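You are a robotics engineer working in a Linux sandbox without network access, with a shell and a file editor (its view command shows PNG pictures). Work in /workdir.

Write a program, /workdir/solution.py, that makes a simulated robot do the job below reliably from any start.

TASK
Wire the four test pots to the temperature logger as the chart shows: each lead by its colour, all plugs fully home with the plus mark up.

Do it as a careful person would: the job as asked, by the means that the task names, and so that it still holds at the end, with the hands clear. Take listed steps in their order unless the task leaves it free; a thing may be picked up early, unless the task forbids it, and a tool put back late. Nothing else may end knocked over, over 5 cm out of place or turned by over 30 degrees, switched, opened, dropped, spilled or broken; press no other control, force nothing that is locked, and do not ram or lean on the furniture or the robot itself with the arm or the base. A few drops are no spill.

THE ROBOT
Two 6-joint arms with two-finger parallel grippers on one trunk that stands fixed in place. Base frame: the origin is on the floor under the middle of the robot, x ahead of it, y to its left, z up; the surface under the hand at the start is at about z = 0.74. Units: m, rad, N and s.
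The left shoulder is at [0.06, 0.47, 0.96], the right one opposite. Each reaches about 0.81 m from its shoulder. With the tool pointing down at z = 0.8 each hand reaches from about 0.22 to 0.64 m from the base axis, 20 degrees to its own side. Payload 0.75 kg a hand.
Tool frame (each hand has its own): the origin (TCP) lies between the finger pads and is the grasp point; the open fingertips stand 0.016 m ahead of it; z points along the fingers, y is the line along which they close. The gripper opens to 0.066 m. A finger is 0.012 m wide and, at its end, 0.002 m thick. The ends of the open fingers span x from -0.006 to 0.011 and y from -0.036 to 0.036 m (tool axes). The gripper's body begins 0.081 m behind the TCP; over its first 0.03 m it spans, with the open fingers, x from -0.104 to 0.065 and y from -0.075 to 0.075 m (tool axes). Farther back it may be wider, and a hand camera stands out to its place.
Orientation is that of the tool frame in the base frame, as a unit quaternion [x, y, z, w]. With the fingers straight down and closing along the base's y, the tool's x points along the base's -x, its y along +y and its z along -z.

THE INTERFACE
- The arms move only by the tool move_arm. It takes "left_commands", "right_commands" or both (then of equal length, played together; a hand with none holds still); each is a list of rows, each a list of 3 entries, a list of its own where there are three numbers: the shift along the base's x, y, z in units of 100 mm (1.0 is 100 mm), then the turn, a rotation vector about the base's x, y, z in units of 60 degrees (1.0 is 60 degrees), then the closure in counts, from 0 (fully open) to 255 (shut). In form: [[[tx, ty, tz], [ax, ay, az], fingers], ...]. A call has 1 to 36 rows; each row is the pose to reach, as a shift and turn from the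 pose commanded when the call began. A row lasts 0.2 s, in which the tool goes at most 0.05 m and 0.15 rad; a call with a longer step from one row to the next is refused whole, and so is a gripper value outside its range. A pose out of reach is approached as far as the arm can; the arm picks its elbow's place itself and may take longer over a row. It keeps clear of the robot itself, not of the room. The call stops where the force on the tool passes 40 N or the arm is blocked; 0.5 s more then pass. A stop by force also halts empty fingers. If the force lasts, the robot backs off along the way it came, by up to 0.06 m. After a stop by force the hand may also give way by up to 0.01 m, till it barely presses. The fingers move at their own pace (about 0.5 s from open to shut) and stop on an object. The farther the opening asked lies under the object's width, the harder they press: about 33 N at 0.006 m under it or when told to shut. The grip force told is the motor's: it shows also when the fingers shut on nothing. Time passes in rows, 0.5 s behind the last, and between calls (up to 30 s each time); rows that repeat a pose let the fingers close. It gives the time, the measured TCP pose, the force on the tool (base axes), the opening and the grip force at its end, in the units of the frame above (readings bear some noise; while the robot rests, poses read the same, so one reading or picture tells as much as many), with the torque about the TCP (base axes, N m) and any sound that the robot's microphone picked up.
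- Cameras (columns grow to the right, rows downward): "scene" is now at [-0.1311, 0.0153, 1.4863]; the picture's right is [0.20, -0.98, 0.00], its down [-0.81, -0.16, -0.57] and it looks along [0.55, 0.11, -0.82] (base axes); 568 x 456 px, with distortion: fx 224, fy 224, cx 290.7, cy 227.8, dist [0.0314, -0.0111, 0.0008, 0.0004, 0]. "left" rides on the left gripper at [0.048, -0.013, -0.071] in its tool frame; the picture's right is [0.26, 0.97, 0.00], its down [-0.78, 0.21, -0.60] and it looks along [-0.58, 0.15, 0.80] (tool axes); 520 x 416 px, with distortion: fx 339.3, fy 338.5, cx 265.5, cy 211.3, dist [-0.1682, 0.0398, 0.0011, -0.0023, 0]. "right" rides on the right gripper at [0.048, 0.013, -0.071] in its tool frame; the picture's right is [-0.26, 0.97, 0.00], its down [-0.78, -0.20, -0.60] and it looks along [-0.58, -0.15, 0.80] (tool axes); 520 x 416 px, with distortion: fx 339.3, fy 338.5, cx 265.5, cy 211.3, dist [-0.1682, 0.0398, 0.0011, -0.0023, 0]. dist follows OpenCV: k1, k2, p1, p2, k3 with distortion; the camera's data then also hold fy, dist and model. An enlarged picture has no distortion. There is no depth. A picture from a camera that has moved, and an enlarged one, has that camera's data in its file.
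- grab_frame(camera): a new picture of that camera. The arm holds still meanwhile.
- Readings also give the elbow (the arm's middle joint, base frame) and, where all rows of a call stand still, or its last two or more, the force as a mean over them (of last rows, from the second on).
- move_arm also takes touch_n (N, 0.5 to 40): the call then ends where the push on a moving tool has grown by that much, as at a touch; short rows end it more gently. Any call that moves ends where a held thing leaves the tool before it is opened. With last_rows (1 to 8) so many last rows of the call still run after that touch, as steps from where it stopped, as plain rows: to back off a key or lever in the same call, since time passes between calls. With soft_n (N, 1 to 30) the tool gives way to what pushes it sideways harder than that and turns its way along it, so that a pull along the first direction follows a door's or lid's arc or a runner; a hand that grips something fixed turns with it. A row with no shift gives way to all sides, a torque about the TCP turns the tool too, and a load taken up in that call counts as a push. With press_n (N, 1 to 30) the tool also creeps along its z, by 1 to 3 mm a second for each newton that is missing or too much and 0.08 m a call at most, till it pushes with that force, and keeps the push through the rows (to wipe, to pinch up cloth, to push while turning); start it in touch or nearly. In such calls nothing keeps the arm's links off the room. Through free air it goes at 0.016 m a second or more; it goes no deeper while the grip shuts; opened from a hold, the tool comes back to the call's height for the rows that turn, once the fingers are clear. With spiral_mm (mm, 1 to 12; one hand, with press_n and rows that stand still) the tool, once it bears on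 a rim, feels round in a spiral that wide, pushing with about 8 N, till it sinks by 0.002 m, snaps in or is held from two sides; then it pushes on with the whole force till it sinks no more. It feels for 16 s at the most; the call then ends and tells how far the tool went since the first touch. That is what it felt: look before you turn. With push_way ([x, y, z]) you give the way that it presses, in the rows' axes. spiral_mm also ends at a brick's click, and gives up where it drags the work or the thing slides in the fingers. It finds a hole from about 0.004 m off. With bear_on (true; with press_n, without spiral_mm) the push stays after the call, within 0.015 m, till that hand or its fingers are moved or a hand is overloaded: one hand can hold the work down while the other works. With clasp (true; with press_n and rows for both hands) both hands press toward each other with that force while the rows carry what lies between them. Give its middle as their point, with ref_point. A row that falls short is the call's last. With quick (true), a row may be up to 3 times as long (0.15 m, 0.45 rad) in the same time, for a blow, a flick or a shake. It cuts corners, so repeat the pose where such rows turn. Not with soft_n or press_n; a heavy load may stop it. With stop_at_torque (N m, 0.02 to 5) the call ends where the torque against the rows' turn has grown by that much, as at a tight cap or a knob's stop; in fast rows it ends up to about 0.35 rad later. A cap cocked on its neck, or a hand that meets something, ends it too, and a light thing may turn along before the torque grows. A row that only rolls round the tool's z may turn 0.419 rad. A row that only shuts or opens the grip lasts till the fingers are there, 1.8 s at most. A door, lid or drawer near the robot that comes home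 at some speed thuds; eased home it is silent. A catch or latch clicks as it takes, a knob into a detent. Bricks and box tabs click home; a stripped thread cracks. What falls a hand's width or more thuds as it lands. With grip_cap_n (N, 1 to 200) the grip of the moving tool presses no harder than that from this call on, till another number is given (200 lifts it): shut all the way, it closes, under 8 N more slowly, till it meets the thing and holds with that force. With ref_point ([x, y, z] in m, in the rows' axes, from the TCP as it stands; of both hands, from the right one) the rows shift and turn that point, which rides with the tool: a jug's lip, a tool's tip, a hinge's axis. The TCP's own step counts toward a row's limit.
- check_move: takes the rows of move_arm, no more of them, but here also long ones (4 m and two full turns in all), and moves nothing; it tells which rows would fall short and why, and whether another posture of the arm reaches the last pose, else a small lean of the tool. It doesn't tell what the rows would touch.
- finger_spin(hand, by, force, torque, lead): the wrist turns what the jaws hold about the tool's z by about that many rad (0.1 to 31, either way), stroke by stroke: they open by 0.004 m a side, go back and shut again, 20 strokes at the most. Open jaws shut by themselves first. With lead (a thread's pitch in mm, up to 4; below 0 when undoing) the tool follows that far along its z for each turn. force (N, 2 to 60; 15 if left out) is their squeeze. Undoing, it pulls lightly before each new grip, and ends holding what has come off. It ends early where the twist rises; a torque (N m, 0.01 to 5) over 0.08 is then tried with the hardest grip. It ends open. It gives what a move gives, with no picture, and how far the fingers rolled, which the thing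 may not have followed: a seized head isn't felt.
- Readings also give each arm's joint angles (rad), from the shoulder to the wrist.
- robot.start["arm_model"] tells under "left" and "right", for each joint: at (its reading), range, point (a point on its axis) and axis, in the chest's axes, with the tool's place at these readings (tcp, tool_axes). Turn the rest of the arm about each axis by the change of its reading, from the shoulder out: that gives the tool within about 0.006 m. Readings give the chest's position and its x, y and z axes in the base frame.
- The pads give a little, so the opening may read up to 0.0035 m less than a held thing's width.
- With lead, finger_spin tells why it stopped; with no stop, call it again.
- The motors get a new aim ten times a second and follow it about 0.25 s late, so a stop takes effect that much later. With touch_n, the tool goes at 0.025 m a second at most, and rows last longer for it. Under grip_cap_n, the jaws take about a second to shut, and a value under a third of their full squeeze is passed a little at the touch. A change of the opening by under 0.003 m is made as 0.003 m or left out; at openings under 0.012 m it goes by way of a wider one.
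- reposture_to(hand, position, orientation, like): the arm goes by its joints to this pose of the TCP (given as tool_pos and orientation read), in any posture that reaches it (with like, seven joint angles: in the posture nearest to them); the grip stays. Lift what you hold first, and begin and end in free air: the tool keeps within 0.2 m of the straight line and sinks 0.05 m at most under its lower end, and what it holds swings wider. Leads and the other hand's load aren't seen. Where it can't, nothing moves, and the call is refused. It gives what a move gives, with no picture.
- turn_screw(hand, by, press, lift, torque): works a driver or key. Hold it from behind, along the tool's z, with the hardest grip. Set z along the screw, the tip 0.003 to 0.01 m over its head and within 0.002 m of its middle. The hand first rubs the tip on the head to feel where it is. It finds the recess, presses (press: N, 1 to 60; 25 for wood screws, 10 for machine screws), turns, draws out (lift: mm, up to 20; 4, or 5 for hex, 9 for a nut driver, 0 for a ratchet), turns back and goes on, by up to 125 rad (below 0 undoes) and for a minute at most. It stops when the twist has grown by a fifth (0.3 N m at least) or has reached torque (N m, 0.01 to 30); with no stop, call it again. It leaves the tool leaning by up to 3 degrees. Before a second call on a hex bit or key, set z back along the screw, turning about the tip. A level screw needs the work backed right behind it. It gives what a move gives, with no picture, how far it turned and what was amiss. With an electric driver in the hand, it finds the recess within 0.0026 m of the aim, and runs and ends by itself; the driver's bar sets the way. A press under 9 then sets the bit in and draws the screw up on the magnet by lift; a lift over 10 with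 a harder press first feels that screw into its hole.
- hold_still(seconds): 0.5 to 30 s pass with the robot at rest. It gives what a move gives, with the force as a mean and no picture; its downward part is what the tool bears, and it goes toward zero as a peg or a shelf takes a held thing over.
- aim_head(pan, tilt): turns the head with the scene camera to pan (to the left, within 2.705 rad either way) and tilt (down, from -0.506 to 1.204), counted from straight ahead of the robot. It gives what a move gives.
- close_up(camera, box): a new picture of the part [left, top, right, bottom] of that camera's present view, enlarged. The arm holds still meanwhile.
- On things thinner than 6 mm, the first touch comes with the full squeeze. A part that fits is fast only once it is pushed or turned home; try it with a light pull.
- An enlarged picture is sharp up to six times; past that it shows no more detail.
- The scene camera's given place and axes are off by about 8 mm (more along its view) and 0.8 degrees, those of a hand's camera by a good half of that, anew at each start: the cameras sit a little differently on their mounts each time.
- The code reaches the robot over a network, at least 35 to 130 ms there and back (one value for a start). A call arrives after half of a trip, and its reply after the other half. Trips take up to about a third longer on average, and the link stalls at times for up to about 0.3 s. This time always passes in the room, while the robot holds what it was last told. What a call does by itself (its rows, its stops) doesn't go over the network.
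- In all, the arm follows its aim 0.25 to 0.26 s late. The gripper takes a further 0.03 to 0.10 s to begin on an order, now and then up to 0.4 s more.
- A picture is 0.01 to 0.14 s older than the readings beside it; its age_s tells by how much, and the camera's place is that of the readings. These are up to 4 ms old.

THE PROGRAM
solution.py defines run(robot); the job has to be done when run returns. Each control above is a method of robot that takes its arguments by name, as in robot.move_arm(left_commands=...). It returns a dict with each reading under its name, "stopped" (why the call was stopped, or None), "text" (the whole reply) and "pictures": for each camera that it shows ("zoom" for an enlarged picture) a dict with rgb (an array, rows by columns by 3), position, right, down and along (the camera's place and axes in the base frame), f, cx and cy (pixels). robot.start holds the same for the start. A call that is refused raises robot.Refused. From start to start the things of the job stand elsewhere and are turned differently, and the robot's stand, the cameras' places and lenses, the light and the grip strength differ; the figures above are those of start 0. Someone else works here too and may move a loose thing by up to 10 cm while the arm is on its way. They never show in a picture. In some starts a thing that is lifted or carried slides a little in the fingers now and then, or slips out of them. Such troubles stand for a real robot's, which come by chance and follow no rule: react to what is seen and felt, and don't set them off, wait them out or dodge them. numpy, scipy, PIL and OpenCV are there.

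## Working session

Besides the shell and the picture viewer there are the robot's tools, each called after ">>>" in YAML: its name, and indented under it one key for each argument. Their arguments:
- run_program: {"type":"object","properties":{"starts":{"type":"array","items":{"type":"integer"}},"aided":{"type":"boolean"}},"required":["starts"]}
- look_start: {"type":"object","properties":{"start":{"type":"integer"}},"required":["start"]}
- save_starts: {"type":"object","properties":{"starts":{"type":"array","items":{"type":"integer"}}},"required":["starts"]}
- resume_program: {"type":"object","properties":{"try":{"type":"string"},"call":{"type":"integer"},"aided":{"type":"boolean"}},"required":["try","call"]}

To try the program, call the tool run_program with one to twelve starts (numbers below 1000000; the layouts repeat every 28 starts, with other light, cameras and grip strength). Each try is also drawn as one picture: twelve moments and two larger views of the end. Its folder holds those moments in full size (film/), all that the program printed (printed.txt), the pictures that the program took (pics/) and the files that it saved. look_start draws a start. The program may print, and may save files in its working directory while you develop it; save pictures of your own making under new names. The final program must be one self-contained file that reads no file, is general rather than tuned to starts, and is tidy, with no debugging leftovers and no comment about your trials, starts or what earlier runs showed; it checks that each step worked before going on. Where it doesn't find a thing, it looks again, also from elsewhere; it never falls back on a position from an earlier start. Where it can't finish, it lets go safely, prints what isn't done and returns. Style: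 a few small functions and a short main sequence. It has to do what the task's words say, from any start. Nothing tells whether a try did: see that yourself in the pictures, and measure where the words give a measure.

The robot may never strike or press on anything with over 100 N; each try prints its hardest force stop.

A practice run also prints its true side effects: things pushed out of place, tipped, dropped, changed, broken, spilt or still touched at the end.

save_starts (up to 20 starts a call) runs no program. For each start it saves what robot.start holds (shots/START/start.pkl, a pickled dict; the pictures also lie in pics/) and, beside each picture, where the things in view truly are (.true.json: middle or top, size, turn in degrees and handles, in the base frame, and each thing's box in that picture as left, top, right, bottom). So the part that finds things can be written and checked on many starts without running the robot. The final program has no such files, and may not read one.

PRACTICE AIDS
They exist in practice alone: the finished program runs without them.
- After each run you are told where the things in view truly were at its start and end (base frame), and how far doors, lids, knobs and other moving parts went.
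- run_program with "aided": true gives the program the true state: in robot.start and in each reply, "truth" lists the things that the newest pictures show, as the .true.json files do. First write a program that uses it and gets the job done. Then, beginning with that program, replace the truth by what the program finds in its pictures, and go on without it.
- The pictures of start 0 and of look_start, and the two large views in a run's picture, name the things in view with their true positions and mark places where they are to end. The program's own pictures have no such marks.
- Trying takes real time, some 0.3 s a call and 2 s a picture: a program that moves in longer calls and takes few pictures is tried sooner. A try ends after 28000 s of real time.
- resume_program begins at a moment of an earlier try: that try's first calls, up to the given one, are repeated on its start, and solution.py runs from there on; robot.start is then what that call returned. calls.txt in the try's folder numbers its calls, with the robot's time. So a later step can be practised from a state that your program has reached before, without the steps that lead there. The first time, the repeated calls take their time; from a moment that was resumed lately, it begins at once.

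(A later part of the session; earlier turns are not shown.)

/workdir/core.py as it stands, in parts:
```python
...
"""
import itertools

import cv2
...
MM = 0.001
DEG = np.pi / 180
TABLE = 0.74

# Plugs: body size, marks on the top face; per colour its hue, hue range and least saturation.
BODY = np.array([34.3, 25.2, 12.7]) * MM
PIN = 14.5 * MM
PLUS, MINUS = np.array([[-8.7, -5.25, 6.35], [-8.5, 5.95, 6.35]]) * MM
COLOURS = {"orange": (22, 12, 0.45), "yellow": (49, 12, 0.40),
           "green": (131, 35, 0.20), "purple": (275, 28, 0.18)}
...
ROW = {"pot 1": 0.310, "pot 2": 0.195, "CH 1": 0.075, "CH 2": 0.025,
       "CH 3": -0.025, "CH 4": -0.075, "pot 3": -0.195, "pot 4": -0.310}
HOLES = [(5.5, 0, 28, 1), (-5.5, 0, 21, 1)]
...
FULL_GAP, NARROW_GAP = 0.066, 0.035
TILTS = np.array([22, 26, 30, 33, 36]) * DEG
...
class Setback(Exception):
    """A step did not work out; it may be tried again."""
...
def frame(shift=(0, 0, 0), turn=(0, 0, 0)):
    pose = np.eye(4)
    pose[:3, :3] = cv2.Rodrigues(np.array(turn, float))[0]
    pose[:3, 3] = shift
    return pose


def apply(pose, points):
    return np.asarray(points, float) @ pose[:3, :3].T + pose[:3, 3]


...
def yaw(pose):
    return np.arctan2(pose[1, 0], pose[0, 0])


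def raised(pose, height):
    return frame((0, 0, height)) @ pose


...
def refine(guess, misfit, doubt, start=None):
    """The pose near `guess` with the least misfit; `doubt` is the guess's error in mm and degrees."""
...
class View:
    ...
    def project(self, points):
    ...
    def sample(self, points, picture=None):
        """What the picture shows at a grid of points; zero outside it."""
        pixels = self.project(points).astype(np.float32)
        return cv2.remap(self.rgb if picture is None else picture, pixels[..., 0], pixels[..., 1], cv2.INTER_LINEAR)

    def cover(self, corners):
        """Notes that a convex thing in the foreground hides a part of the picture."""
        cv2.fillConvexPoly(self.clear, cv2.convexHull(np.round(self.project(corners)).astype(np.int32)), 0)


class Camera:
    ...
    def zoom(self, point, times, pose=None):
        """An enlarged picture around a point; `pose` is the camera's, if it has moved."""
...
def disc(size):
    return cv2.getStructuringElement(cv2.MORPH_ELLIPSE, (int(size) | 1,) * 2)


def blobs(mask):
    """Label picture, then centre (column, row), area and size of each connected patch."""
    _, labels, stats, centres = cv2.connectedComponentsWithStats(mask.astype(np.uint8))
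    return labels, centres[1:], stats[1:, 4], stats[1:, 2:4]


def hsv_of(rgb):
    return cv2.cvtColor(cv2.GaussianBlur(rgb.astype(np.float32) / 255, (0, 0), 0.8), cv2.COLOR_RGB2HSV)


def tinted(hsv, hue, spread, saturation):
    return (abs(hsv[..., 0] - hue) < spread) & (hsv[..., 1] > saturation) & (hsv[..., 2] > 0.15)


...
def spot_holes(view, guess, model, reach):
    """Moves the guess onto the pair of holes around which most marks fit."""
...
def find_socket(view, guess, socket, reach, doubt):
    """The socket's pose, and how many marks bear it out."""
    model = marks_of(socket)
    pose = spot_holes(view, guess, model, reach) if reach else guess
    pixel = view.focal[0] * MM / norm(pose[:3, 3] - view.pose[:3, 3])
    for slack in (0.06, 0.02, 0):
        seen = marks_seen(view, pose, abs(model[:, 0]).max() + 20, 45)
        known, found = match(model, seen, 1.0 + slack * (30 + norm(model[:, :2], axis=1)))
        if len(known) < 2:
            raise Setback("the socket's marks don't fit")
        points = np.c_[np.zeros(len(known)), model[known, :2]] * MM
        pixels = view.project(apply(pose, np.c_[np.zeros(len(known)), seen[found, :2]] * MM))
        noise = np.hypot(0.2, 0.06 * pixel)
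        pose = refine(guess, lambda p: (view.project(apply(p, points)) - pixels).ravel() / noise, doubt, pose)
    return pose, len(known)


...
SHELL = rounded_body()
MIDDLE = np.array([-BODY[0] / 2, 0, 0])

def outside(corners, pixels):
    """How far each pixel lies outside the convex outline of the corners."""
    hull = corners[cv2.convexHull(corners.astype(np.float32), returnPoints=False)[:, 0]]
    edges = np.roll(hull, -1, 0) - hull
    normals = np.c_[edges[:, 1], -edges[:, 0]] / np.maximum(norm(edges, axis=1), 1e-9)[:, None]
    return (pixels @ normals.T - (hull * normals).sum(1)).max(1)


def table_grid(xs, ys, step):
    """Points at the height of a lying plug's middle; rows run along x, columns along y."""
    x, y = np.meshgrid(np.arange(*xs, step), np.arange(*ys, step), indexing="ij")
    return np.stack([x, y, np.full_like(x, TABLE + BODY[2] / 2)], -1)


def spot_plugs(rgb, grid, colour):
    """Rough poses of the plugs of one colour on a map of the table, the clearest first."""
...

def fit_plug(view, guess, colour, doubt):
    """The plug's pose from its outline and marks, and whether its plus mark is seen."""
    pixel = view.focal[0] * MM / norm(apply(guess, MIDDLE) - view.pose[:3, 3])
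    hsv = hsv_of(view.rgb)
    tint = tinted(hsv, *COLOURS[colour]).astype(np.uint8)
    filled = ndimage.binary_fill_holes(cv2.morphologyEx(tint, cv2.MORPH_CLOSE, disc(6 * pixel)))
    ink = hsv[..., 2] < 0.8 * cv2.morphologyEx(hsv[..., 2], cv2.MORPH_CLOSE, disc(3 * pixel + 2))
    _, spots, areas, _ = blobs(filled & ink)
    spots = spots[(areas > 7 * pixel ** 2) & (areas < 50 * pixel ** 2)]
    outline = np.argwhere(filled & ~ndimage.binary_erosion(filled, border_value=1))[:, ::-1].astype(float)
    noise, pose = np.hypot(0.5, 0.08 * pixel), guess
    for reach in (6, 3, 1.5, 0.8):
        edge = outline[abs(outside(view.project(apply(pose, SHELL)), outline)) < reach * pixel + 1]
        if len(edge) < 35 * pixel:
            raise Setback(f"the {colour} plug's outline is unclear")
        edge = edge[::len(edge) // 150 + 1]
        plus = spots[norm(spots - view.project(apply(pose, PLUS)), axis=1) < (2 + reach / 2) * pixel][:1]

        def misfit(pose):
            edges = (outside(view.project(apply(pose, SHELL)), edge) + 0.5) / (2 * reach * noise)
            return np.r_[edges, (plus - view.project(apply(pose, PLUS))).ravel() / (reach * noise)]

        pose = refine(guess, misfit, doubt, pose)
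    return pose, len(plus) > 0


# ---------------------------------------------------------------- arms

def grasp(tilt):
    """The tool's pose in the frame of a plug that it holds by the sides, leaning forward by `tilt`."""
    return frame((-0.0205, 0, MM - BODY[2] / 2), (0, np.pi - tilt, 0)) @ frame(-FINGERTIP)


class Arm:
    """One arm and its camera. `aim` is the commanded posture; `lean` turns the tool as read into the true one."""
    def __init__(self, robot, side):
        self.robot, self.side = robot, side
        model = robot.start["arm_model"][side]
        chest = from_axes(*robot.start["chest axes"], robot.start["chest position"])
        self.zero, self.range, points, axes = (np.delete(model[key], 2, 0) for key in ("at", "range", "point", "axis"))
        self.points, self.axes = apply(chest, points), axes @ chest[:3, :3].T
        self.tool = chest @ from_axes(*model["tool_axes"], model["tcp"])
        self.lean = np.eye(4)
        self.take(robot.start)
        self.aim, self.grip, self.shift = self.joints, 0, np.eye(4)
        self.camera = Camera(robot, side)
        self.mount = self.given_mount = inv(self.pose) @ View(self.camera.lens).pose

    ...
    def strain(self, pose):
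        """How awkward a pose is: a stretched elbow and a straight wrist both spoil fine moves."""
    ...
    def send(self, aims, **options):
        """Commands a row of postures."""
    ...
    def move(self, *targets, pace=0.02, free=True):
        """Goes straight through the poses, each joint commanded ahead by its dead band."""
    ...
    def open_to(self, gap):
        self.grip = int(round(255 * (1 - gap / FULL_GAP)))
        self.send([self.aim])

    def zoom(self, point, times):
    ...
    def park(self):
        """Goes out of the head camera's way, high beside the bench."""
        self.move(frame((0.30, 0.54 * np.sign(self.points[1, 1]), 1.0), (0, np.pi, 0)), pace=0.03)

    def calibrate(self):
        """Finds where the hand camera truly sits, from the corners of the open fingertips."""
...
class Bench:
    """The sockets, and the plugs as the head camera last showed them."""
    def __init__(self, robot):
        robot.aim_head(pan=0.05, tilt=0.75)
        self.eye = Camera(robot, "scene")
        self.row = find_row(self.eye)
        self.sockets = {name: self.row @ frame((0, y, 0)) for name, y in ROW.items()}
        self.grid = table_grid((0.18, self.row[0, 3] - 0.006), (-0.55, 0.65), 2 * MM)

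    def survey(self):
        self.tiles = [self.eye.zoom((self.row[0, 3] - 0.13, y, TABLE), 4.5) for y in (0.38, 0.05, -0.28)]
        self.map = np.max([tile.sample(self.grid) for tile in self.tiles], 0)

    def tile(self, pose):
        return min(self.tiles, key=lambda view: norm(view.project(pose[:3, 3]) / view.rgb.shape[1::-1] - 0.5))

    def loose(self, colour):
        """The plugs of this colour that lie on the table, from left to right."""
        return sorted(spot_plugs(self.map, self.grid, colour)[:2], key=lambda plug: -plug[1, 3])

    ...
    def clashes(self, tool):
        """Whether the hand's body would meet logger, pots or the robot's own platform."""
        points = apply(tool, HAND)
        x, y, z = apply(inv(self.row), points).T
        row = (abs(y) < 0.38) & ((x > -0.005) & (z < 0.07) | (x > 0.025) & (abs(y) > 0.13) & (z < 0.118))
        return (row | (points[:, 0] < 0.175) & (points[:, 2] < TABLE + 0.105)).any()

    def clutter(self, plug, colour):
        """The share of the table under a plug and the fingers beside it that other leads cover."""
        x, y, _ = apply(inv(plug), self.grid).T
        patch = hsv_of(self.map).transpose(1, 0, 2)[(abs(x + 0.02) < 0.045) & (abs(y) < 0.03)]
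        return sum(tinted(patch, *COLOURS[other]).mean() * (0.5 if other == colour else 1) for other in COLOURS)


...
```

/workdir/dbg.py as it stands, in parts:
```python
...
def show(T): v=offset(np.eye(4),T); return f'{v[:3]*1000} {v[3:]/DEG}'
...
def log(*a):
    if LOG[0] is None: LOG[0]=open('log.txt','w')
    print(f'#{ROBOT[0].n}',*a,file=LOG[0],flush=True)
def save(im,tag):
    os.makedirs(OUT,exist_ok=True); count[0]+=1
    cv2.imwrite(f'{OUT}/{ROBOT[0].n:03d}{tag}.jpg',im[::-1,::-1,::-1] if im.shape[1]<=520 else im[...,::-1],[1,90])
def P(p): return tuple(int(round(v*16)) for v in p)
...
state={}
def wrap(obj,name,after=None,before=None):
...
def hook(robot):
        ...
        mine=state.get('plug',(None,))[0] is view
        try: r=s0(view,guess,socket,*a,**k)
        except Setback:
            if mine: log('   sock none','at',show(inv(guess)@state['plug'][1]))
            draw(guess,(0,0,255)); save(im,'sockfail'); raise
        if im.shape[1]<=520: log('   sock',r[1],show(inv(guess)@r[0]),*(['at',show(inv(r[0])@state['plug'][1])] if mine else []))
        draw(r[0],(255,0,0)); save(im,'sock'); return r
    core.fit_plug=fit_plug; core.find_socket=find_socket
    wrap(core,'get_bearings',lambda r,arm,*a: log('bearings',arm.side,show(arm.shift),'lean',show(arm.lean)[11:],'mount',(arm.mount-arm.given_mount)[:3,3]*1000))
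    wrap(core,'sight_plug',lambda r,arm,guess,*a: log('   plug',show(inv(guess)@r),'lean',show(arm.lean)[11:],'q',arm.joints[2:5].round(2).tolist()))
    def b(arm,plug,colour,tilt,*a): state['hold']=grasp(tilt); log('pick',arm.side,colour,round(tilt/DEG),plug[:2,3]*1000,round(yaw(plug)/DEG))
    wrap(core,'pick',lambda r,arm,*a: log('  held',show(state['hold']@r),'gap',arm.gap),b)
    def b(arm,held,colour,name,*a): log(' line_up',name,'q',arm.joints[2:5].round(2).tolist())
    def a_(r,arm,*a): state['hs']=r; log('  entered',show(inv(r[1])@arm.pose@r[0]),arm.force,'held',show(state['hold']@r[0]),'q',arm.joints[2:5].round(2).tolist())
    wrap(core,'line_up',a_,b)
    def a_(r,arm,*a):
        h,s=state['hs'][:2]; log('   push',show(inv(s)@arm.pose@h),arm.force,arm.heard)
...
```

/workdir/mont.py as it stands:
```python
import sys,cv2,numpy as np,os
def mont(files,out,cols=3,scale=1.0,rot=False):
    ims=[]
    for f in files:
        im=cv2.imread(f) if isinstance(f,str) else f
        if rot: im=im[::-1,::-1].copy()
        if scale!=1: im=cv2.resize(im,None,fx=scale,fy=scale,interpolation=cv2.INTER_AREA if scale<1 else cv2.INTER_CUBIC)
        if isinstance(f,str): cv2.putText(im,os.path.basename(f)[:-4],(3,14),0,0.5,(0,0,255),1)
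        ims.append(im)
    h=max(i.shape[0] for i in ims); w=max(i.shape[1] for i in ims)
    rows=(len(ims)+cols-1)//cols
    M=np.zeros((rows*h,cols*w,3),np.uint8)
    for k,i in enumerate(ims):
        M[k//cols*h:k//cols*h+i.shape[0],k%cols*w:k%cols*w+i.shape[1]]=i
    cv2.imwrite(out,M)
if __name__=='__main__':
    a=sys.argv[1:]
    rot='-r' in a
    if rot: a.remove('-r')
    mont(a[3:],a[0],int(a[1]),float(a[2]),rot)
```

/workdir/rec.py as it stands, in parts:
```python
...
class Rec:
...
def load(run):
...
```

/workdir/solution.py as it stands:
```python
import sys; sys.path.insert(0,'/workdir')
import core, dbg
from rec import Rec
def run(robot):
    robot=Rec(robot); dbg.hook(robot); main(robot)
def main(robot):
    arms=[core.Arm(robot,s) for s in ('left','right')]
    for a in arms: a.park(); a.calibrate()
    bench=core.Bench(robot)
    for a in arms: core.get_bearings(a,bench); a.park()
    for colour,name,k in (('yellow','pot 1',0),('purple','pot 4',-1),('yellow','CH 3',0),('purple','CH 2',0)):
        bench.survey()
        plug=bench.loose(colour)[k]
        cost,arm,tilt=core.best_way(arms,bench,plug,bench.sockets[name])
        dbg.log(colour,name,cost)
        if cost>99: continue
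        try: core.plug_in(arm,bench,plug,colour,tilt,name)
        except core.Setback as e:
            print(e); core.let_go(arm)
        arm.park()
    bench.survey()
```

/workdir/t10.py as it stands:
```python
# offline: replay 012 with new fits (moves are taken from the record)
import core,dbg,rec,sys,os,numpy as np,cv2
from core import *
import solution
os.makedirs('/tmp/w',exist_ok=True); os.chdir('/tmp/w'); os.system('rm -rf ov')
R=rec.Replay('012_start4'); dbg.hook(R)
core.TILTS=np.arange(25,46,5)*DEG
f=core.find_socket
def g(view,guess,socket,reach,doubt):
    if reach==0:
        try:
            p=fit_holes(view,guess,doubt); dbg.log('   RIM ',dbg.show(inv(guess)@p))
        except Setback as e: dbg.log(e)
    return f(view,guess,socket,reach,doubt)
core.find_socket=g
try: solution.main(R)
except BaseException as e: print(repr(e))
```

View /workdir/v/m.png

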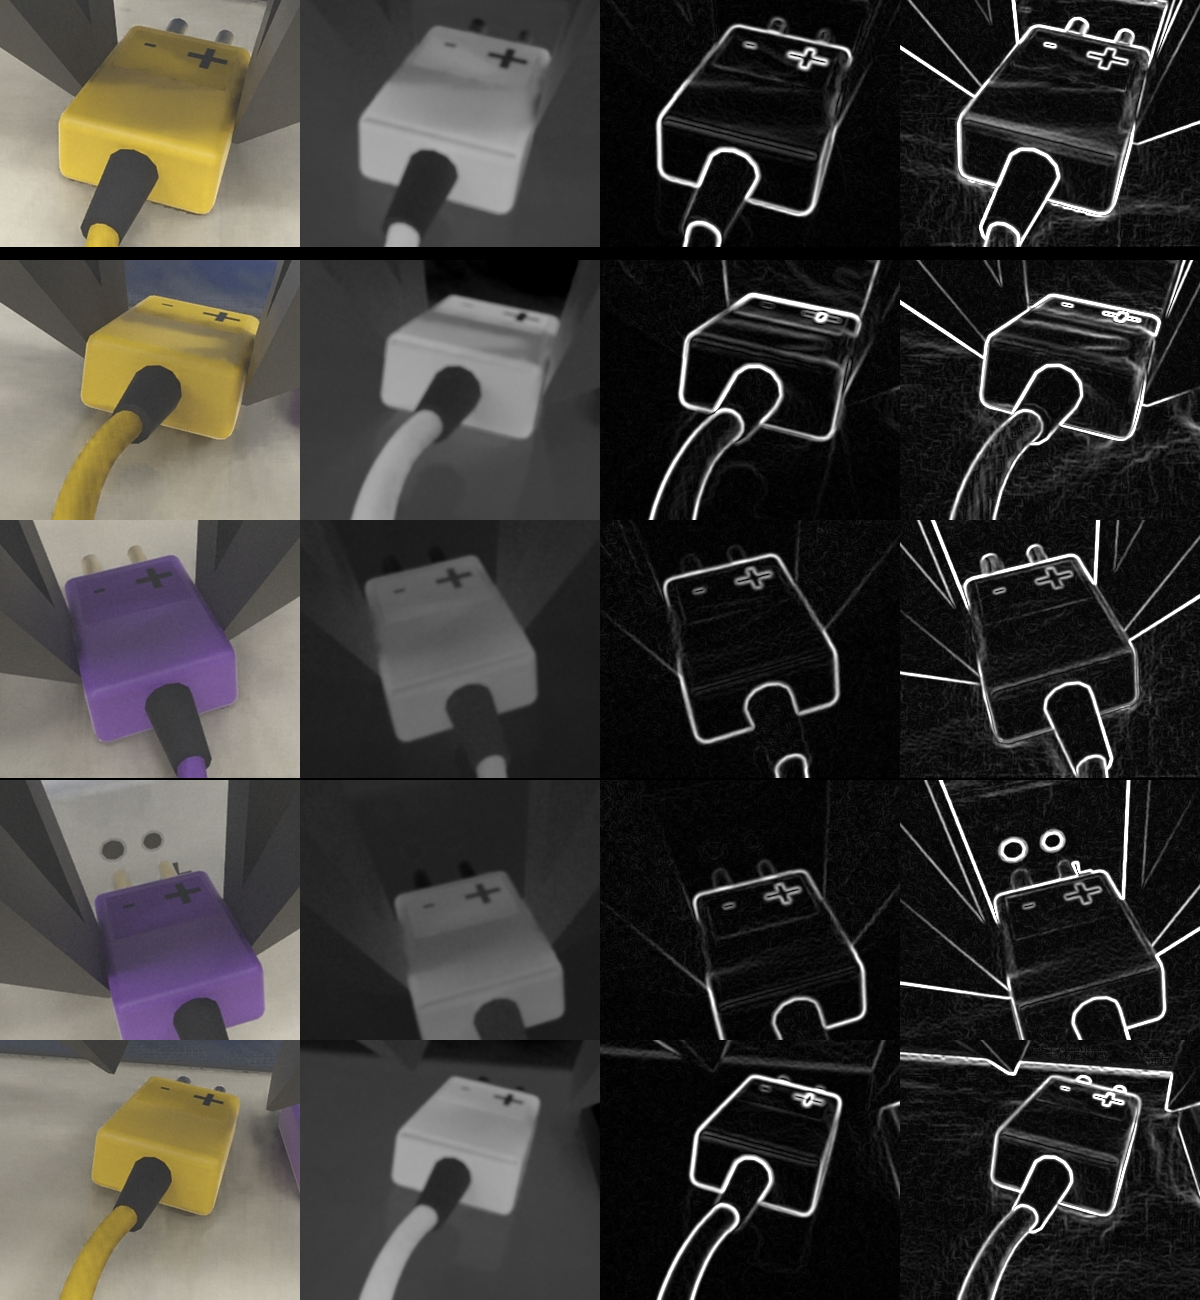

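```bash
cd /workdir; python3 - <<'E'
s=open('core.py').read()
a=s.index('def outside(corners'); b=s.index('def table_grid')
s=s[:a]+'''def outline(corners):
    """The corners of the convex outline around some pixels, and the outward normal of each side."""
    hull = corners[cv2.convexHull(corners.astype(np.float32), returnPoints=False)[:, 0]]
    sides = np.roll(hull, -1, 0) - hull
    return hull, np.c_[sides[:, 1], -sides[:, 0]] / np.maximum(norm(sides, axis=1), 1e-9)[:, None]


def edges_near(chroma, corners, reach, count=120):
    """The pixels near an outline at which the colour falls off most steeply, where it clearly does."""
    hull, normals = outline(corners)
    ring = np.vstack([hull, hull[:1]])
    along = np.r_[0, np.cumsum(norm(np.diff(ring, axis=0), axis=1))]
    stations = (np.arange(count) + 0.5) / count * along[-1]
    points = np.stack([np.interp(stations, along, values) for values in ring.T], -1)
    rays = points[:, None] + np.arange(-reach, reach, 0.25)[:, None] * normals[np.searchsorted(along, stations) - 1, None]
    fall = -ndimage.gaussian_filter1d(ndimage.map_coordinates(chroma, rays.T[::-1], order=1, mode="nearest"), 3, 0, 1)
    steepest = fall.argmax(0)
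    clear = (fall.max(0) > 0.012 * np.percentile(chroma, 99.5)) & (steepest > 0) & (steepest < len(fall) - 1)
    return rays[np.arange(count), steepest][clear]


def plus_near(view, plug):
    """The pixel in the middle of the plus mark, as a list of one, or of none if there is no such mark."""
    x, y = np.mgrid[-5.5:5.6:0.25, -5.5:5.6:0.25]
    grid = apply(plug, PLUS + np.stack([x, y, 0 * x], -1) * MM)
    shade = cv2.GaussianBlur(view.sample(grid).max(2).astype(np.float32), (0, 0), 1)
    labels, _, areas, sizes = blobs(shade < 0.8 * cv2.morphologyEx(shade, cv2.MORPH_CLOSE, disc(18)))
    marks = np.flatnonzero((areas > 150) & (areas < 640) & (sizes.min(1) > 16))
    return np.array([view.project(grid[labels == 1 + mark].mean(0)) for mark in marks[:1]]).reshape(-1, 2)


'''+s[b:]
a=s.index('def fit_plug'); b=s.index('# ---------------------------------------------------------------- arms')
s=s[:a]+'''def fit_plug(view, guess, colour, doubt):
    """The plug's pose from its outline and its plus mark, and whether that mark is seen."""
    pixel = view.focal[0] * MM / norm(apply(guess, MIDDLE) - view.pose[:3, 3])
    chroma = cv2.GaussianBlur(view.rgb @ np.cos((COLOURS[colour][0] - np.array([0, 120, 240])) * DEG), (0, 0), 0.8)
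    noise, pose = np.hypot(0.5, 0.08 * pixel), guess
    for reach in (6, 4, 2, 1, 0.6):
        edge = edges_near(chroma, view.project(apply(pose, SHELL)), reach * pixel + 2)
        if len(edge) < 55:
            raise Setback(f"the {colour} plug's outline is unclear")
        plus = plus_near(view, pose)[:reach < 4]

        def misfit(pose):
            hull, normals = outline(view.project(apply(pose, SHELL)))
            outside = (edge @ normals.T - (hull * normals).sum(1)).max(1)
            return np.r_[outside / 2, (plus - view.project(apply(pose, PLUS))).ravel()] / (reach * noise)

        pose = refine(guess, misfit, doubt, pose)
    return pose, len(plus) > 0


'''+s[b:]
open('core.py','w').write(s)
E
python3 t10.py; grep -v push /tmp/w/log.txt | grep -v 'sock 2'| cut -c1-130 | sed -n '5,70p'; python3 mont.py v/m.png 3 1 /tmp/w/ov/{026plug,107plug,109plug,076plug,060plug,104plug}.jpg
```

```text
the socket's holes are not in view
IndexError('list index out of range')
#16 yellow pot 1 0.0
#16 pick left yellow 25 [462.3  98. ] -10
#18    plug [ 5.9  6.4 -0.2] [0.  0.  3.3] lean [-2.9  2.5 -3.4] q [1.65, -0.41, 0.55]
#20    plug [-1.9 -1.9  0. ] [-0.  -0.  -0.2] lean [-3.2  2.5 -3.3] q [1.63, -0.57, 0.54]
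#23    plug [-0.2 -0.5  0. ] [ 0.  -0.  -0.3] lean [-3.5  2.2 -3.1] q [1.64, -0.6, 0.49]
#26   held [-3.1  0.3 -1.2] [-0.2 -0.  -0.9] gap 0.024
#27  line_up pot 1 q [2.34, -0.95, 0.22]
#30    RIM  [3.5 1.5 1.6] [ 0.1 -0.  -0. ]
#32    RIM  [3.3 2.1 0.9] [ 0. -0. -0.]
#34    RIM  [ 1.8  0.6 -0. ] [ 0. -0. -0.]
#36    RIM  [ 0.1  0.8 -0.1] [ 0.  0. -0.]
#36    sock none at [-21.8  -0.5   1.3] [0.2 0.7 0.3]
#38   entered [-9.5  0.3 -1.7] [0.3 0.5 0.7] [-10.1   3.4   1.8] held [-3.   0.4 -1.3] [-0.1 -0.  -0.8] q [2.01, -0.49, 0.27]
#58 purple pot 4 0.0
#58 pick right purple 25 [ 433.4 -108.9] -20
#60    plug [ 0.2  3.9 -0.2] [0.  0.  2.5] lean [ 1.8 -1.7 -3.8] q [1.52, -0.51, 0.89]
#62    plug [-0.  -0.   0.7] [-0. -0. -0.] lean [ 1.7 -1.6 -3.8] q [1.51, -0.52, 0.83]
#65    plug [-0.2  0.1  0.2] [ 0. -0.  0.] lean [ 1.8 -1.4 -3.8] q [1.53, -0.53, 0.79]
#68   held [-0.3  0.5 -0.4] [ 0.  -0.9  2.2] gap 0.0243
#69  line_up pot 4 q [2.16, -0.51, 0.36]
#70    sock 7 [ 2.3 -0.8  7.7] [ 0.  -1.4 -1. ] at [-99.5   1.6   2.1] [0.7 3.2 1.5]
#72    RIM  [ 0.1 -0.6 -1.7] [-0. -0.  0.]
#74    RIM  [ 1.6 -0.5  0.2] [-0. -0.  0.]
#76    RIM  [ 1.5 -0.6  0. ] [-0. -0.  0.]
#78    RIM  [ 0.5 -0.4 -0.5] [ 0. -0. -0.]
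#78    sock none at [-19.8   0.4  -1.2] [0.3 0.1 0. ]
#80   entered [-9.5 -0.5 -0.7] [ 0.1 -0.   0.2] [-9.9 -3.5  0.7] held [-0.3  0.4 -0.4] [-0.1 -0.9  1.9] q [1.89, -0.46, 0.41]
#97 yellow CH 3 4.628872115019087
#97 pick left yellow 40 [477.5 -12.9] -20
#99    plug [-2.7 -1.   1.4] [-0.   0.  -4.4] lean [-4.  -0.2 -3. ] q [1.4, -0.89, 0.47]
#101    plug [-1.   0.   0.3] [ 0.  -0.   0.2] lean [-3.8  0.  -3.2] q [1.42, -0.87, 0.39]
#104    plug [-0.7 -0.   0. ] [-0.  -0.  -0.2] lean [-3.9 -0.  -3.1] q [1.41, -0.86, 0.37]
#107   held [ 0.6  0.6 -0.3] [-0.1 -0.6 -0.2] gap 0.024
#108  line_up CH 3 q [1.35, -1.13, 0.85]
#109    sock none at [-95.9  -2.4  10.5] [-0.  -9.5 -1.5]
#109 line_up FAILED the socket's holes are not in view
```

View /workdir/v/m.png

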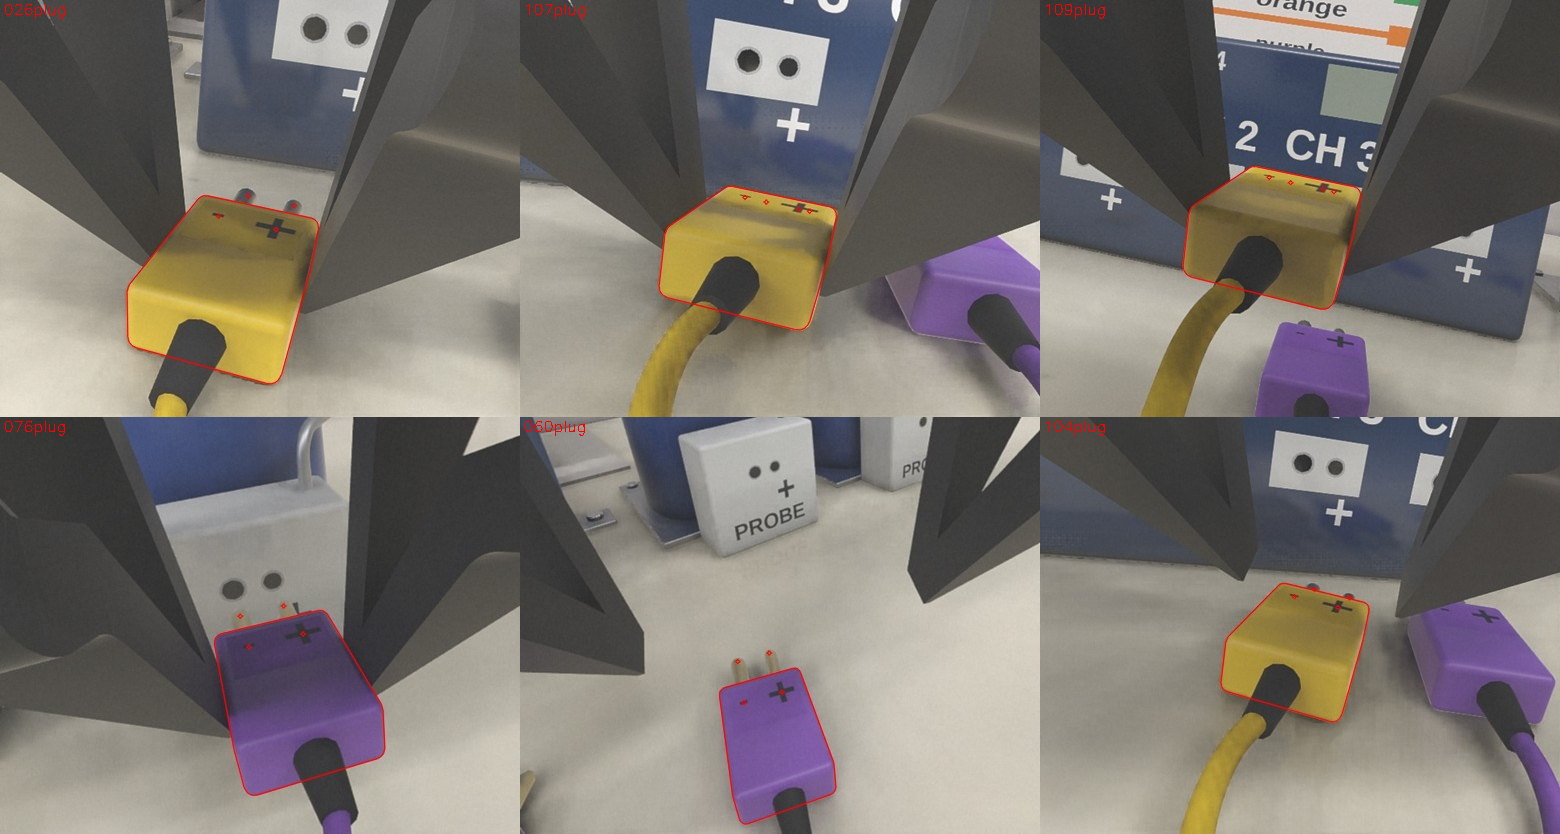

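```bash
cd /workdir; python3 - <<'E'
s=open('core.py').read()
s=s.replace('''    pose = spot_holes(view, guess, model, reach) if reach else guess
''','''    pose = spot_holes(view, guess, model, reach)
''')
s=s.replace('''COLOURS = {''','''LEAD, SPAN = 0.45, 0.385
COLOURS = {''')
s=s.replace('''        self.aim, self.grip, self.shift = self.joints, 0, np.eye(4)
''','''        self.aim, self.grip, self.shift, self.held = self.joints, 0, np.eye(4), None
''')
s=s.replace('''        self.map = np.max([tile.sample(self.grid) for tile in self.tiles], 0)
''','''        self.map = np.max([tile.sample(self.grid) for tile in self.tiles], 0)
        self.room = {colour: ndimage.distance_transform_edt(~tinted(hsv_of(self.map), hue, spread, 0.8 * least), GRID)
                     for colour, (hue, spread, least) in COLOURS.items()}
''')
s=s.replace('''(-0.55, 0.65), 2 * MM)''','''(-0.55, 0.65), GRID)''')
s=s.replace('''TABLE = 0.74
''','''TABLE = 0.74
GRID = 2 * MM
''')
s=s.replace('''    def loose(self, colour):''','''    def loose(self, colour, count):''').replace('colour)[:2], key','colour)[:count], key')
a=s.index('    def clutter(self')
s=s[:a]+'''    def crowding(self, plug, colour):
        """How much other plugs and leads, and less so its own lead, are in the way of a plug that lies there."""
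        cells = (apply(plug, [(x, 0, 0) for x in np.arange(-0.04, 0.011, 0.01)]) - self.grid[0, 0])[:, :2].T / GRID
        return sum((max(0.04 - ndimage.map_coordinates(room, cells, order=0, mode="nearest").min(), 0) / 0.007) ** 2
                   * (0.25 if other == colour else 1) for other, room in self.room.items())


# ---------------------------------------------------------------- handling

def get_bearings(arm, bench):
    """Looks at the whole logger with the hand camera, to relate this arm to the head camera."""
    side = np.sign(arm.points[1, 1])
    arm.move(bench.row @ frame((-0.125, 0.035 * side, 0.10), (0, 0, -15 * DEG * side)) @ frame(turn=(0, 135 * DEG, 0)), pace=0.03)
    socket = bench.sockets["CH 2"]
    seen, count = find_socket(arm.zoom(socket[:3, 3], 1), socket, "CH 2", 55, (20, 4))
    if count < 13:
        raise Setback(f"the {arm.side} hand camera doesn't show the logger")
    arm.shift = arm.level(seen, socket) @ inv(socket)


def sight_plug(arm, guess, colour):
    """The pose of a plug that lies under the hand."""
    x, y, _ = middle = apply(guess, MIDDLE)
    view = arm.zoom(middle, 1.4)
    grid = table_grid((x - 0.06, x + 0.06), (y - 0.06, y + 0.06), 1.5 * MM) + [0, 0, middle[2] - TABLE - BODY[2] / 2]
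    near = [plug for plug in spot_plugs(view.sample(grid), grid, colour)
            if norm(apply(plug, MIDDLE) - middle) < 0.022 and plug[:3, 0] @ guess[:3, 0] > 0.85]
    if not near:
        raise Setback(f"the {colour} plug is not where it was")
    seen, plus = fit_plug(view, near[0], colour, (8, 8, 5, 2, 2, 6))
    if not plus:
        raise Setback(f"the {colour} plug doesn't show its plus mark")
    level = frame(turn=(0, 0, yaw(seen)))
    return arm.level(seen, level) if seen[2, 2] > np.cos(4 * DEG) else frame(seen[:3, 3]) @ level


def sight_held(arm, colour):
    """Finds how the plug sits in the fingers; gives the picture that shows it."""
    view = arm.zoom(apply(arm.pose @ arm.held, (0.004, 0, 0.004)), 1.6)
    plug, plus = fit_plug(view, arm.pose @ arm.held, colour, (3, 1, 2, 1, 5, 1))
    if not plus:
        raise Setback(f"the {colour} plug sits badly in the fingers")
    arm.held = inv(arm.pose) @ plug
    view.cover(apply(plug, np.vstack([SHELL, [(PIN, y, 2.5 * MM) for y in (-0.008, 0.008)]])))
    return view


def pick(arm, plug, colour, tilt):
    """Takes a lying plug by its sides."""
    hold = grasp(tilt)
    arm.move(raised(plug, 0.055) @ hold, pace=0.03)
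    for height in (0.03, 0.015):
        plug = sight_plug(arm, plug, colour)
        arm.move(raised(plug, height) @ hold)
    arm.open_to(NARROW_GAP)
    plug = sight_plug(arm, plug, colour)
    arm.move(raised(plug, 0.008) @ hold, plug @ hold, free=False)
    arm.open_to(0)
    if abs(arm.gap - BODY[1] + MM) > 1.5 * MM:
        raise Setback(f"the fingers did not close on the {colour} plug's sides")
    arm.held = inv(arm.pose) @ plug
    sight_held(arm, colour)


def carry(arm, goal, row):
    """Brings the held plug to a pose, low over the table and behind the plugs that are already in."""
    start = arm.pose @ arm.held
    start = row @ frame((min(0, -0.075 - (inv(row) @ start)[0, 3]), 0, 0)) @ inv(row) @ start
    lift, over = (raised(pose, row[2, 3] + 0.018 - pose[2, 3]) for pose in (start, goal))
    first = raised(start, min(0.018, lift[2, 3] - start[2, 3]))
    arm.move(*(pose @ inv(arm.held) for pose in (first, lift, over, goal)))


def put_down(arm, spot, row):
    carry(arm, raised(spot, 0.015), row)
    arm.move(spot @ inv(arm.held), pace=0.005, free=False)


def line_up(arm, colour, name, socket):
    """Steers the pins into the holes, looking again at each step; gives the socket's pose."""
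    socket = arm.level(find_socket(sight_held(arm, colour), socket, name, 20, (8, 2.5))[0], socket)
    for stand in (0.06, 0.04, 0.029, 0.022):
        arm.move(socket @ frame((-stand, 0, 0)) @ inv(arm.held), pace=0.005)
        view = sight_held(arm, colour)
        with contextlib.suppress(Setback):
            socket = fit_holes(view, socket, (2, 0.1))
    for stand in (0.019, 0.017, 0.016):
        arm.move(socket @ frame((-stand, 0, 0)) @ inv(arm.held), pace=0.005)
    arm.move(socket @ frame((-0.008, 0, 0)) @ inv(arm.held), pace=0.002, free=False)
    return socket


def press_home(arm, socket):
    """Pushes straight on, easing any sideways force, until the plug snaps in."""
    way = socket[:3, 0]
    for push in range(30):
        force = -arm.force
        arm.push(0.6 * (way * min(force @ way + 7, 36) - force), (arm.pose @ arm.held)[:3, 3])
        if "snap" in arm.heard:
            return
        if push >= 1 and (inv(socket) @ arm.pose @ arm.held)[0, 3] < -0.0105:
            raise Setback("the pins missed the holes")
    raise Setback("the plug did not snap home")


def plug_in(arm, bench, colour, name):
    socket = arm.shift @ bench.sockets[name]
    stand_off = frame((-0.095, 0, 0.004))
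    carry(arm, socket @ stand_off, arm.shift @ bench.row)
    for _ in range(3):
        try:
            socket = line_up(arm, colour, name, socket)
            return press_home(arm, socket)
        except Setback as setback:
            if arm.gap < 0.02:
                raise
            print(f"{name}: {setback}")
            arm.move(frame(-0.02 * socket[:3, 0]) @ arm.pose, socket @ stand_off @ inv(arm.held), pace=0.005)
    raise Setback(f"the {colour} plug did not go into {name}")


def let_go(arm):
    """Takes all load off the hand, opens it and draws it up and back."""
    arm.held = None
    arm.send([arm.joints] * 2)
    arm.open_to(0.04)
    back = 0.04 * (arm.pose[0, 3] > 0.38)
    arm.move(frame((-back / 8, 0, 0.025)) @ arm.pose, frame((-back, 0, 0.07)) @ arm.pose)
    arm.open_to(FULL_GAP)


def move_plug(arms, bench, lead, end, spot):
    """Takes one end of a lead to a spot on the table or, without one, into its socket."""
    plug = lead.ends[end]
    _, arm, tilt = best_way(arms, bench, plug, lead.goals[end] if spot is None else spot)
    try:
        pick(arm, arm.shift @ plug, lead.colour, tilt)
        if spot is None:
            plug_in(arm, bench, lead.colour, lead.names[end])
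        else:
            put_down(arm, arm.shift @ spot, arm.shift @ bench.row)
    except Setback as setback:
        print(f"{lead.colour} lead: {setback}")
        if arm.held is not None and arm.gap > 0.02:
            put_down(arm, arm.shift @ plug, arm.shift @ bench.row)
    finally:
        let_go(arm)
        arm.park()


# ---------------------------------------------------------------- planning

def best_way(arms, bench, plug, goal):
    """The least strain with which a plug can be taken to a goal, and the arm and tilt for it."""
    ways = [(sum(arm.strain(arm.shift @ pose @ grasp(tilt)) for pose in (plug, goal)) + (tilt / DEG / 8 - 3.25) ** 2, arm, tilt)
            for tilt in TILTS if not any(bench.clashes(pose @ grasp(tilt)) for pose in (plug, goal)) for arm in arms]
    return min(ways, key=lambda way: way[0], default=(np.inf, None, None))


def under_loop(ends, plug, margin):
    """Whether a plug lies within the loop that a lead makes between two poses."""
    (x1, y1, _), (x2, y2, _) = (apply(end, (-0.055, 0, 0)) for end in ends)
    width = np.clip(abs(y1 - y2) / 2, 0.08, 0.19)
    depth = np.sqrt(2 * (LEAD / np.pi) ** 2 - width ** 2)
    x, y, _ = apply(plug, MIDDLE)
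    return np.hypot((y - (y1 + y2) / 2) / (width + margin), max((x1 + x2) / 2 - x, 0) / (depth + margin)) < 1


class Lead:
    """A lead's sockets and ends from left to right, which ends are still open, and which of these are in view."""

    def __init__(self, bench, colour, names):
        self.colour, self.names = colour, sorted(names, key=ROW.get, reverse=True)
        self.goals = [bench.sockets[name] for name in self.names]
        self.open = [end for end in (0, 1) if not bench.holds(self.names[end], colour)]
        plugs = dict(zip(self.open, bench.loose(colour, len(self.open))))
        self.ends = [plugs.get(end, self.goals[end]) for end in (0, 1)]
        self.loose = list(plugs)

    def with_end(self, end, pose):
        return [pose if other == end else self.ends[other] for other in (0, 1)]

    def reaches(self, end, pose):
        """Whether one end can go there without dragging the other."""
        return norm(pose[:3, 3] - self.ends[1 - end][:3, 3]) < SPAN

    def buries(self, ends, leads):
        """The loose plugs of other leads on which this one would come to lie."""
        return [(lead, end) for lead in leads if lead is not self for end in lead.loose
                if under_loop(ends, lead.ends[end], 0.02)]


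def free_spot(arms, bench, leads, lead, end, for_long):
    """The clearest place on the way to its socket to which a plug can be taken."""
    plug, partner, goal = lead.ends[end], lead.ends[1 - end], lead.goals[end]
    loops = [ends for other in leads if other is not lead and other.open for ends in (other.ends, other.goals)]

    def cost(spot):
        beyond = (spot[1, 3] - partner[1, 3]) * (1 if end else -1) > -0.03
        return (best_way(arms, bench, plug, spot)[0] + bench.crowding(spot, lead.colour) + 8 * beyond
                + min(best_way(arms, bench, spot, goal)[0], 15) + 25 * abs(spot[1, 3] - goal[1, 3])
                + 10 * len(lead.buries(lead.with_end(end, spot), leads))
                + 12 * for_long * sum(under_loop(ends, spot, 0.04) for ends in loops))

    spots = [frame(place) for place in table_grid((0.315, bench.row[0, 3] - 0.08), (-0.48, 0.58), 0.015).reshape(-1, 3)]
    spots = [spot for spot in spots if lead.reaches(end, spot)
             and min(norm(spot[:3, 3] - pose[:3, 3]) for pose in lead.ends) > 0.055]
    return min(spots, key=cost)


def next_move(arms, bench, leads):
    """The lead and end to move next, and the spot for it if it can't go into its socket yet."""
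    def rank(lead, end):
        """Wide leads first, whose shallow loops leave room for handing over, and of these the logger's ends first."""
        if norm(lead.goals[0][:3, 3] - lead.goals[1][:3, 3]) > 0.25:
            return 0, lead.names[end].startswith("pot")
        return 1 + len(lead.buries(lead.goals, leads)), sum(abs(lead.ends[i][1, 3] - lead.goals[i][1, 3]) for i in (0, 1))

    def hindrance(lead, end):
        """Plugs that are ready come first, then the one at the lead's front on its way to the sockets."""
        goal = lead.goals[end]
        in_reach = best_way(arms, bench, lead.ends[end], goal)[0] < np.inf
        buried = lead.buries(lead.with_end(end, goal), leads)
        if in_reach and lead.reaches(end, goal):
            return (1 if buried else 0), buried
        leading = (goal[1, 3] - lead.ends[end][1, 3]) * (-1 if end else 1) > 0
        slack = norm(lead.ends[0][:3, 3] - lead.ends[1][:3, 3]) < SPAN - 0.1
        return (4 if in_reach else 2 if leading == slack else 3), buried

    options = [(rank(lead, end), *hindrance(lead, end), lead, end) for lead in leads for end in lead.loose]
    _, kind, buried, lead, end = min(options, key=lambda option: option[:2])
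    if kind == 1:
        lead, end = buried[0]
    return lead, end, free_spot(arms, bench, leads, lead, end, kind == 1) if kind else None


def main(robot):
    chart = {"yellow": ("pot 1", "CH 3"), "green": ("pot 2", "CH 1"), "orange": ("pot 3", "CH 4"), "purple": ("pot 4", "CH 2")}
    arms = [Arm(robot, side) for side in ("left", "right")]
    for arm in arms:
        arm.park()
        arm.calibrate()
    bench = Bench(robot)
    for arm in arms:
        get_bearings(arm, bench)
        arm.park()
    for _ in range(26):
        bench.survey()
        leads = [Lead(bench, colour, names) for colour, names in chart.items()]
        if not any(lead.loose for lead in leads):
            break
        move_plug(arms, bench, *next_move(arms, bench, leads))
    print("open:", [lead.names[end] for lead in leads for end in lead.open])
'''
s=s.replace('import itertools\n','import contextlib\nimport itertools\n')
open('core.py','w').write(s)

d=open('dbg.py').read()
a=d.index("    wrap(core,'get_bearings'")
d=d[:a]+'''    h0=core.fit_holes
    def fit_holes(view,guess,*a,**k):
        im=view.rgb.copy(); im[view.clear==0,2]//=2
        def draw(p,col):
            for y,z,area,_ in HOLES:
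                t=np.linspace(0,6.28,9); r=np.sqrt(area/np.pi)
                for q in view.project(apply(p,np.c_[0*t,y+r*np.cos(t),r*np.sin(t)]*MM)): cv2.circle(im,P(q),8,col,1,cv2.LINE_AA,4)
        try: r=h0(view,guess,*a,**k)
        except Setback:
            log('   holes none','at',show(inv(guess)@state['plug'][1])); draw(guess,(0,0,255)); save(im,'holesfail'); raise
        log('   holes',(inv(guess)@r)[:3,3]*1000,'at',show(inv(r)@state['plug'][1])); state['sock']=r
        draw(r,(255,0,0)); save(im,'holes'); return r
    core.fit_holes=fit_holes
    wrap(core,'get_bearings',lambda r,arm,*a: log('bearings',arm.side,show(arm.shift),'lean',show(arm.lean)[11:],'mount',(arm.mount-arm.given_mount)[:3,3]*1000))
    wrap(core,'sight_plug',lambda r,arm,guess,*a: log('   plug',show(inv(guess)@r),'lean',show(arm.lean)[11:],'q',arm.joints[2:5].round(2).tolist()))
    def b(arm,plug,colour,tilt,*a): state['hold']=grasp(tilt); log(' pick',arm.side,colour,round(tilt/DEG),plug[:2,3]*1000,round(yaw(plug)/DEG))
    wrap(core,'pick',lambda r,arm,*a: log('  held',show(state['hold']@arm.held),'gap',arm.gap),b)
    def b(arm,colour,name,*a): log(' line_up',name,'q',arm.joints[2:5].round(2).tolist())
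    def a_(r,arm,*a): state['s']=r; state['pushes']=[]; log('  entered',show(inv(r)@arm.pose@arm.held),arm.force,'held',show(state['hold']@arm.held),'q',arm.joints[2:5].round(2).tolist())
    wrap(core,'line_up',a_,b)
    def a_(r,arm,*a):
        log('   push',show(inv(state['s'])@arm.pose@arm.held),arm.force,arm.heard)
    wrap(core.Arm,'push',a_)
    wrap(core.Arm,'send')
    wrap(core,'put_down',lambda r,arm,spot,*a: log('  put',show(inv(spot)@arm.pose@arm.held),arm.force))
    def a_(r,arms,bench,leads,*a):
        lead,end,spot=r
        log('MOVE',lead.colour,lead.names[end],'from',lead.ends[end][:2,3]*1000,round(yaw(lead.ends[end])/DEG),'to','socket' if spot is None else spot[:2,3]*1000)
        draw_map(bench,leads,r)
    wrap(core,'next_move',a_)
    wrap(core,'press_home'); wrap(core,'sight_held')
def draw_map(bench,leads,move=None):
    g=table_grid((0.2,0.6),(-0.5,0.6),1.4*MM)
    im=np.max([t.sample(g) for t in bench.tiles],0)[::-1,::-1].copy()
    px=lambda p: P(((g[0,-1,1]-p[1])/1.4/MM,(g[-1,0,0]-p[0])/1.4/MM))
    def box(T,col): cv2.polylines(im,[np.array([px(apply(T,(x,y,0))) for x,y in ((0,.0125),(.015,0),(0,-.0125),(-.034,-.0125),(-.034,.0125))])],True,col,1,cv2.LINE_AA,4)
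    for l in leads:
        for e in l.loose: box(l.ends[e],(0,0,0))
    if move:
        l,e,spot=move; to=l.goals[e] if spot is None else spot
        box(to,(255,0,0)); cv2.line(im,px(l.ends[e][:3,3]),px(to[:3,3]),(255,0,0),1,cv2.LINE_AA,4)
    save(im,'map')
'''
open('dbg.py','w').write(d)
open('solution.py','w').write('''import sys; sys.path.insert(0,'/workdir')
import core, dbg
from rec import Rec
def run(robot):
    robot=Rec(robot); dbg.hook(robot); core.main(robot)
''')
E
cat > t12.py <<'E'
# planner on an ideal model of all layouts
import core,rec,json,numpy as np,sys,time,pickle
from core import *
chart = {"yellow": ("pot 1", "CH 3"), "green": ("pot 2", "CH 1"), "orange": ("pot 3", "CH 4"), "purple": ("pot 4", "CH 2")}
class Fake(Bench):
    def __init__(s,x,c,plugs):
        s.row=frame((x,c,0.78)); s.sockets={n:s.row@frame((0,y,0)) for n,y in ROW.items()}; s.plugs=plugs; s.seated=set()
        s.grid=table_grid((0.18,x-0.006),(-0.55,0.65),GRID)
    def holds(s,n,c): return n in s.seated
    def loose(s,c,k): return sorted(s.plugs[c],key=lambda p:-p[1,3])
    def survey(s,leads):
        s.room={}
        for l in leads:
            m=np.zeros(s.grid.shape[:2],np.uint8); a,b=l.ends
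            w=np.clip(abs(a[1,3]-b[1,3])/2,0.08,0.19); d=np.sqrt(2*(LEAD/np.pi)**2-w*w); t=np.linspace(0,np.pi,30)
            pts=[a[:2,3]]+list(np.c_[(a[0,3]+b[0,3])/2-0.055-0.85*d*np.sin(t),(a[1,3]+b[1,3])/2+w*np.cos(t)][2:-2])+[b[:2,3]]
            f=lambda p:((np.array(p)-s.grid[0,0,:2])/GRID)[...,::-1].astype(np.int32)
            cv2.polylines(m,[f(pts)],False,1,2)
            for e in l.ends: cv2.line(m,f(e[:2,3]),f(apply(e,(-0.034,0,0))[:2]),1,12)
            s.room[l.colour]=ndimage.distance_transform_edt(m==0,GRID)
for st in map(int,sys.argv[1:]):
    R=type('R',(),{})(); R.start=pickle.load(open(f'shots/{st}/start.pkl','rb'))
    arms=[Arm(R,s) for s in ('left','right')]
    T=json.load(open(f'shots/{st}/pics/000_scene.true.json'))['things']
    plugs={c:[frame(t['centre'],(0,0,(t['yaw']+90)*DEG))@frame(-MIDDLE) for t in T if t['name']==c+' plug'] for c in chart}
    b=Fake(0.46 if st==24 else 0.529,{0:.08,17:.08,24:.12,25:-.01}.get(st,.03),plugs); o=[]; t0=time.time()
    for k in range(25):
        leads=[Lead(b,c,n) for c,n in chart.items()]; b.survey(leads)
        if not any(l.loose for l in leads): break
        l,e,spot=next_move(arms,b,leads)
        cost,arm,tilt=best_way(arms,b,l.ends[e],l.goals[e] if spot is None else spot)
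        b.plugs[l.colour]=[p for p in b.plugs[l.colour] if p is not l.ends[e]]+([] if spot is None else [spot])
        if spot is None: b.seated.add(l.names[e])
        o.append(f"{l.colour[0]}{'LR'[e]}>"+(l.names[e].replace(' ','') if spot is None else f'{spot[0,3]*100:.0f},{spot[1,3]*100:.0f}')+(f'({cost:.0f})' if cost>4 else ''))
    print(st,len(o),' '.join(o),f'{time.time()-t0:.0f}s',flush=True)
E
python3 t12.py 0 1 2 3 4 5 10 13 24 25
```

```text
0 11 pL>CH2 yR>CH3 yL>pot1 pR>pot4(9) gL>32,6 gR>32,0 gL>pot2 gR>CH1 oR>33,9 oL>CH4 oR>pot3(4) 3s
1 13 yR>CH3 pL>39,5 pL>CH2 yL>pot1 pR>pot4 gL>32,6 gR>32,0 gL>pot2 gR>CH1 oR>32,-1 oL>36,3 oL>CH4 oR>pot3 5s
2 13 yR>CH3 pL>39,6 pL>CH2 yL>pot1 pR>pot4 oR>32,-3 oL>33,3 oL>CH4 oR>pot3 gL>32,2 gR>32,8 gL>pot2 gR>CH1 5s
3 12 yR>CH3 pL>CH2 yL>pot1 gL>32,9 pR>pot4 gR>34,3 gL>pot2 gR>CH1 oR>33,8 oL>32,-4 oL>CH4 oR>pot3 4s
4 12 yR>CH3 pL>CH2 yL>pot1 pR>pot4 gL>32,6 gR>33,0 gL>pot2 gR>CH1 oR>32,-1 oL>36,3 oL>CH4 oR>pot3 4s
5 12 yR>CH3 pL>CH2 pR>pot4 oL>32,-6 oL>38,3 yL>pot1 oL>CH4 oR>pot3 gL>32,2 gR>32,8 gL>pot2 gR>CH1 4s
10 13 pL>32,-1 yR>CH3 pL>CH2 yL>pot1 pR>pot4 gL>32,6 gR>33,0 gL>pot2 gR>CH1 oR>33,5 oL>32,-4 oL>CH4 oR>pot3 5s
13 25 yR>CH3(4) pL>32,-1 pL>CH2 yL>pot1 pR>pot4 gL>32,6 gR>33,0 gL>pot2 gR>CH1 oR>32,26 oR>32,32 oR>32,26 oR>32,32 oR>32,26 oR>32,32 oR>32,26 oR>32,32 oR>32,26 oR>32,32 oR>32,26 oR>32,32 oR>32,26 oR>32,32 oR>32,26 oR>32,32 15s
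24 16 pL>CH2 pR>32,11 pR>36,-4 yR>CH3 yL>pot1 gL>32,-18 gR>38,-27 pR>pot4 gL>38,0 gR>38,-6 gR>CH1 gL>pot2 oR>38,24 oL>CH4 oR>38,-3 oR>pot3 5s
25 12 yR>CH3 pL>CH2(6) pR>pot4 oL>32,-7 oL>36,2 yL>pot1 oL>CH4 oR>pot3 gL>32,-1 gR>32,-7 gL>pot2 gR>CH1 4s
```

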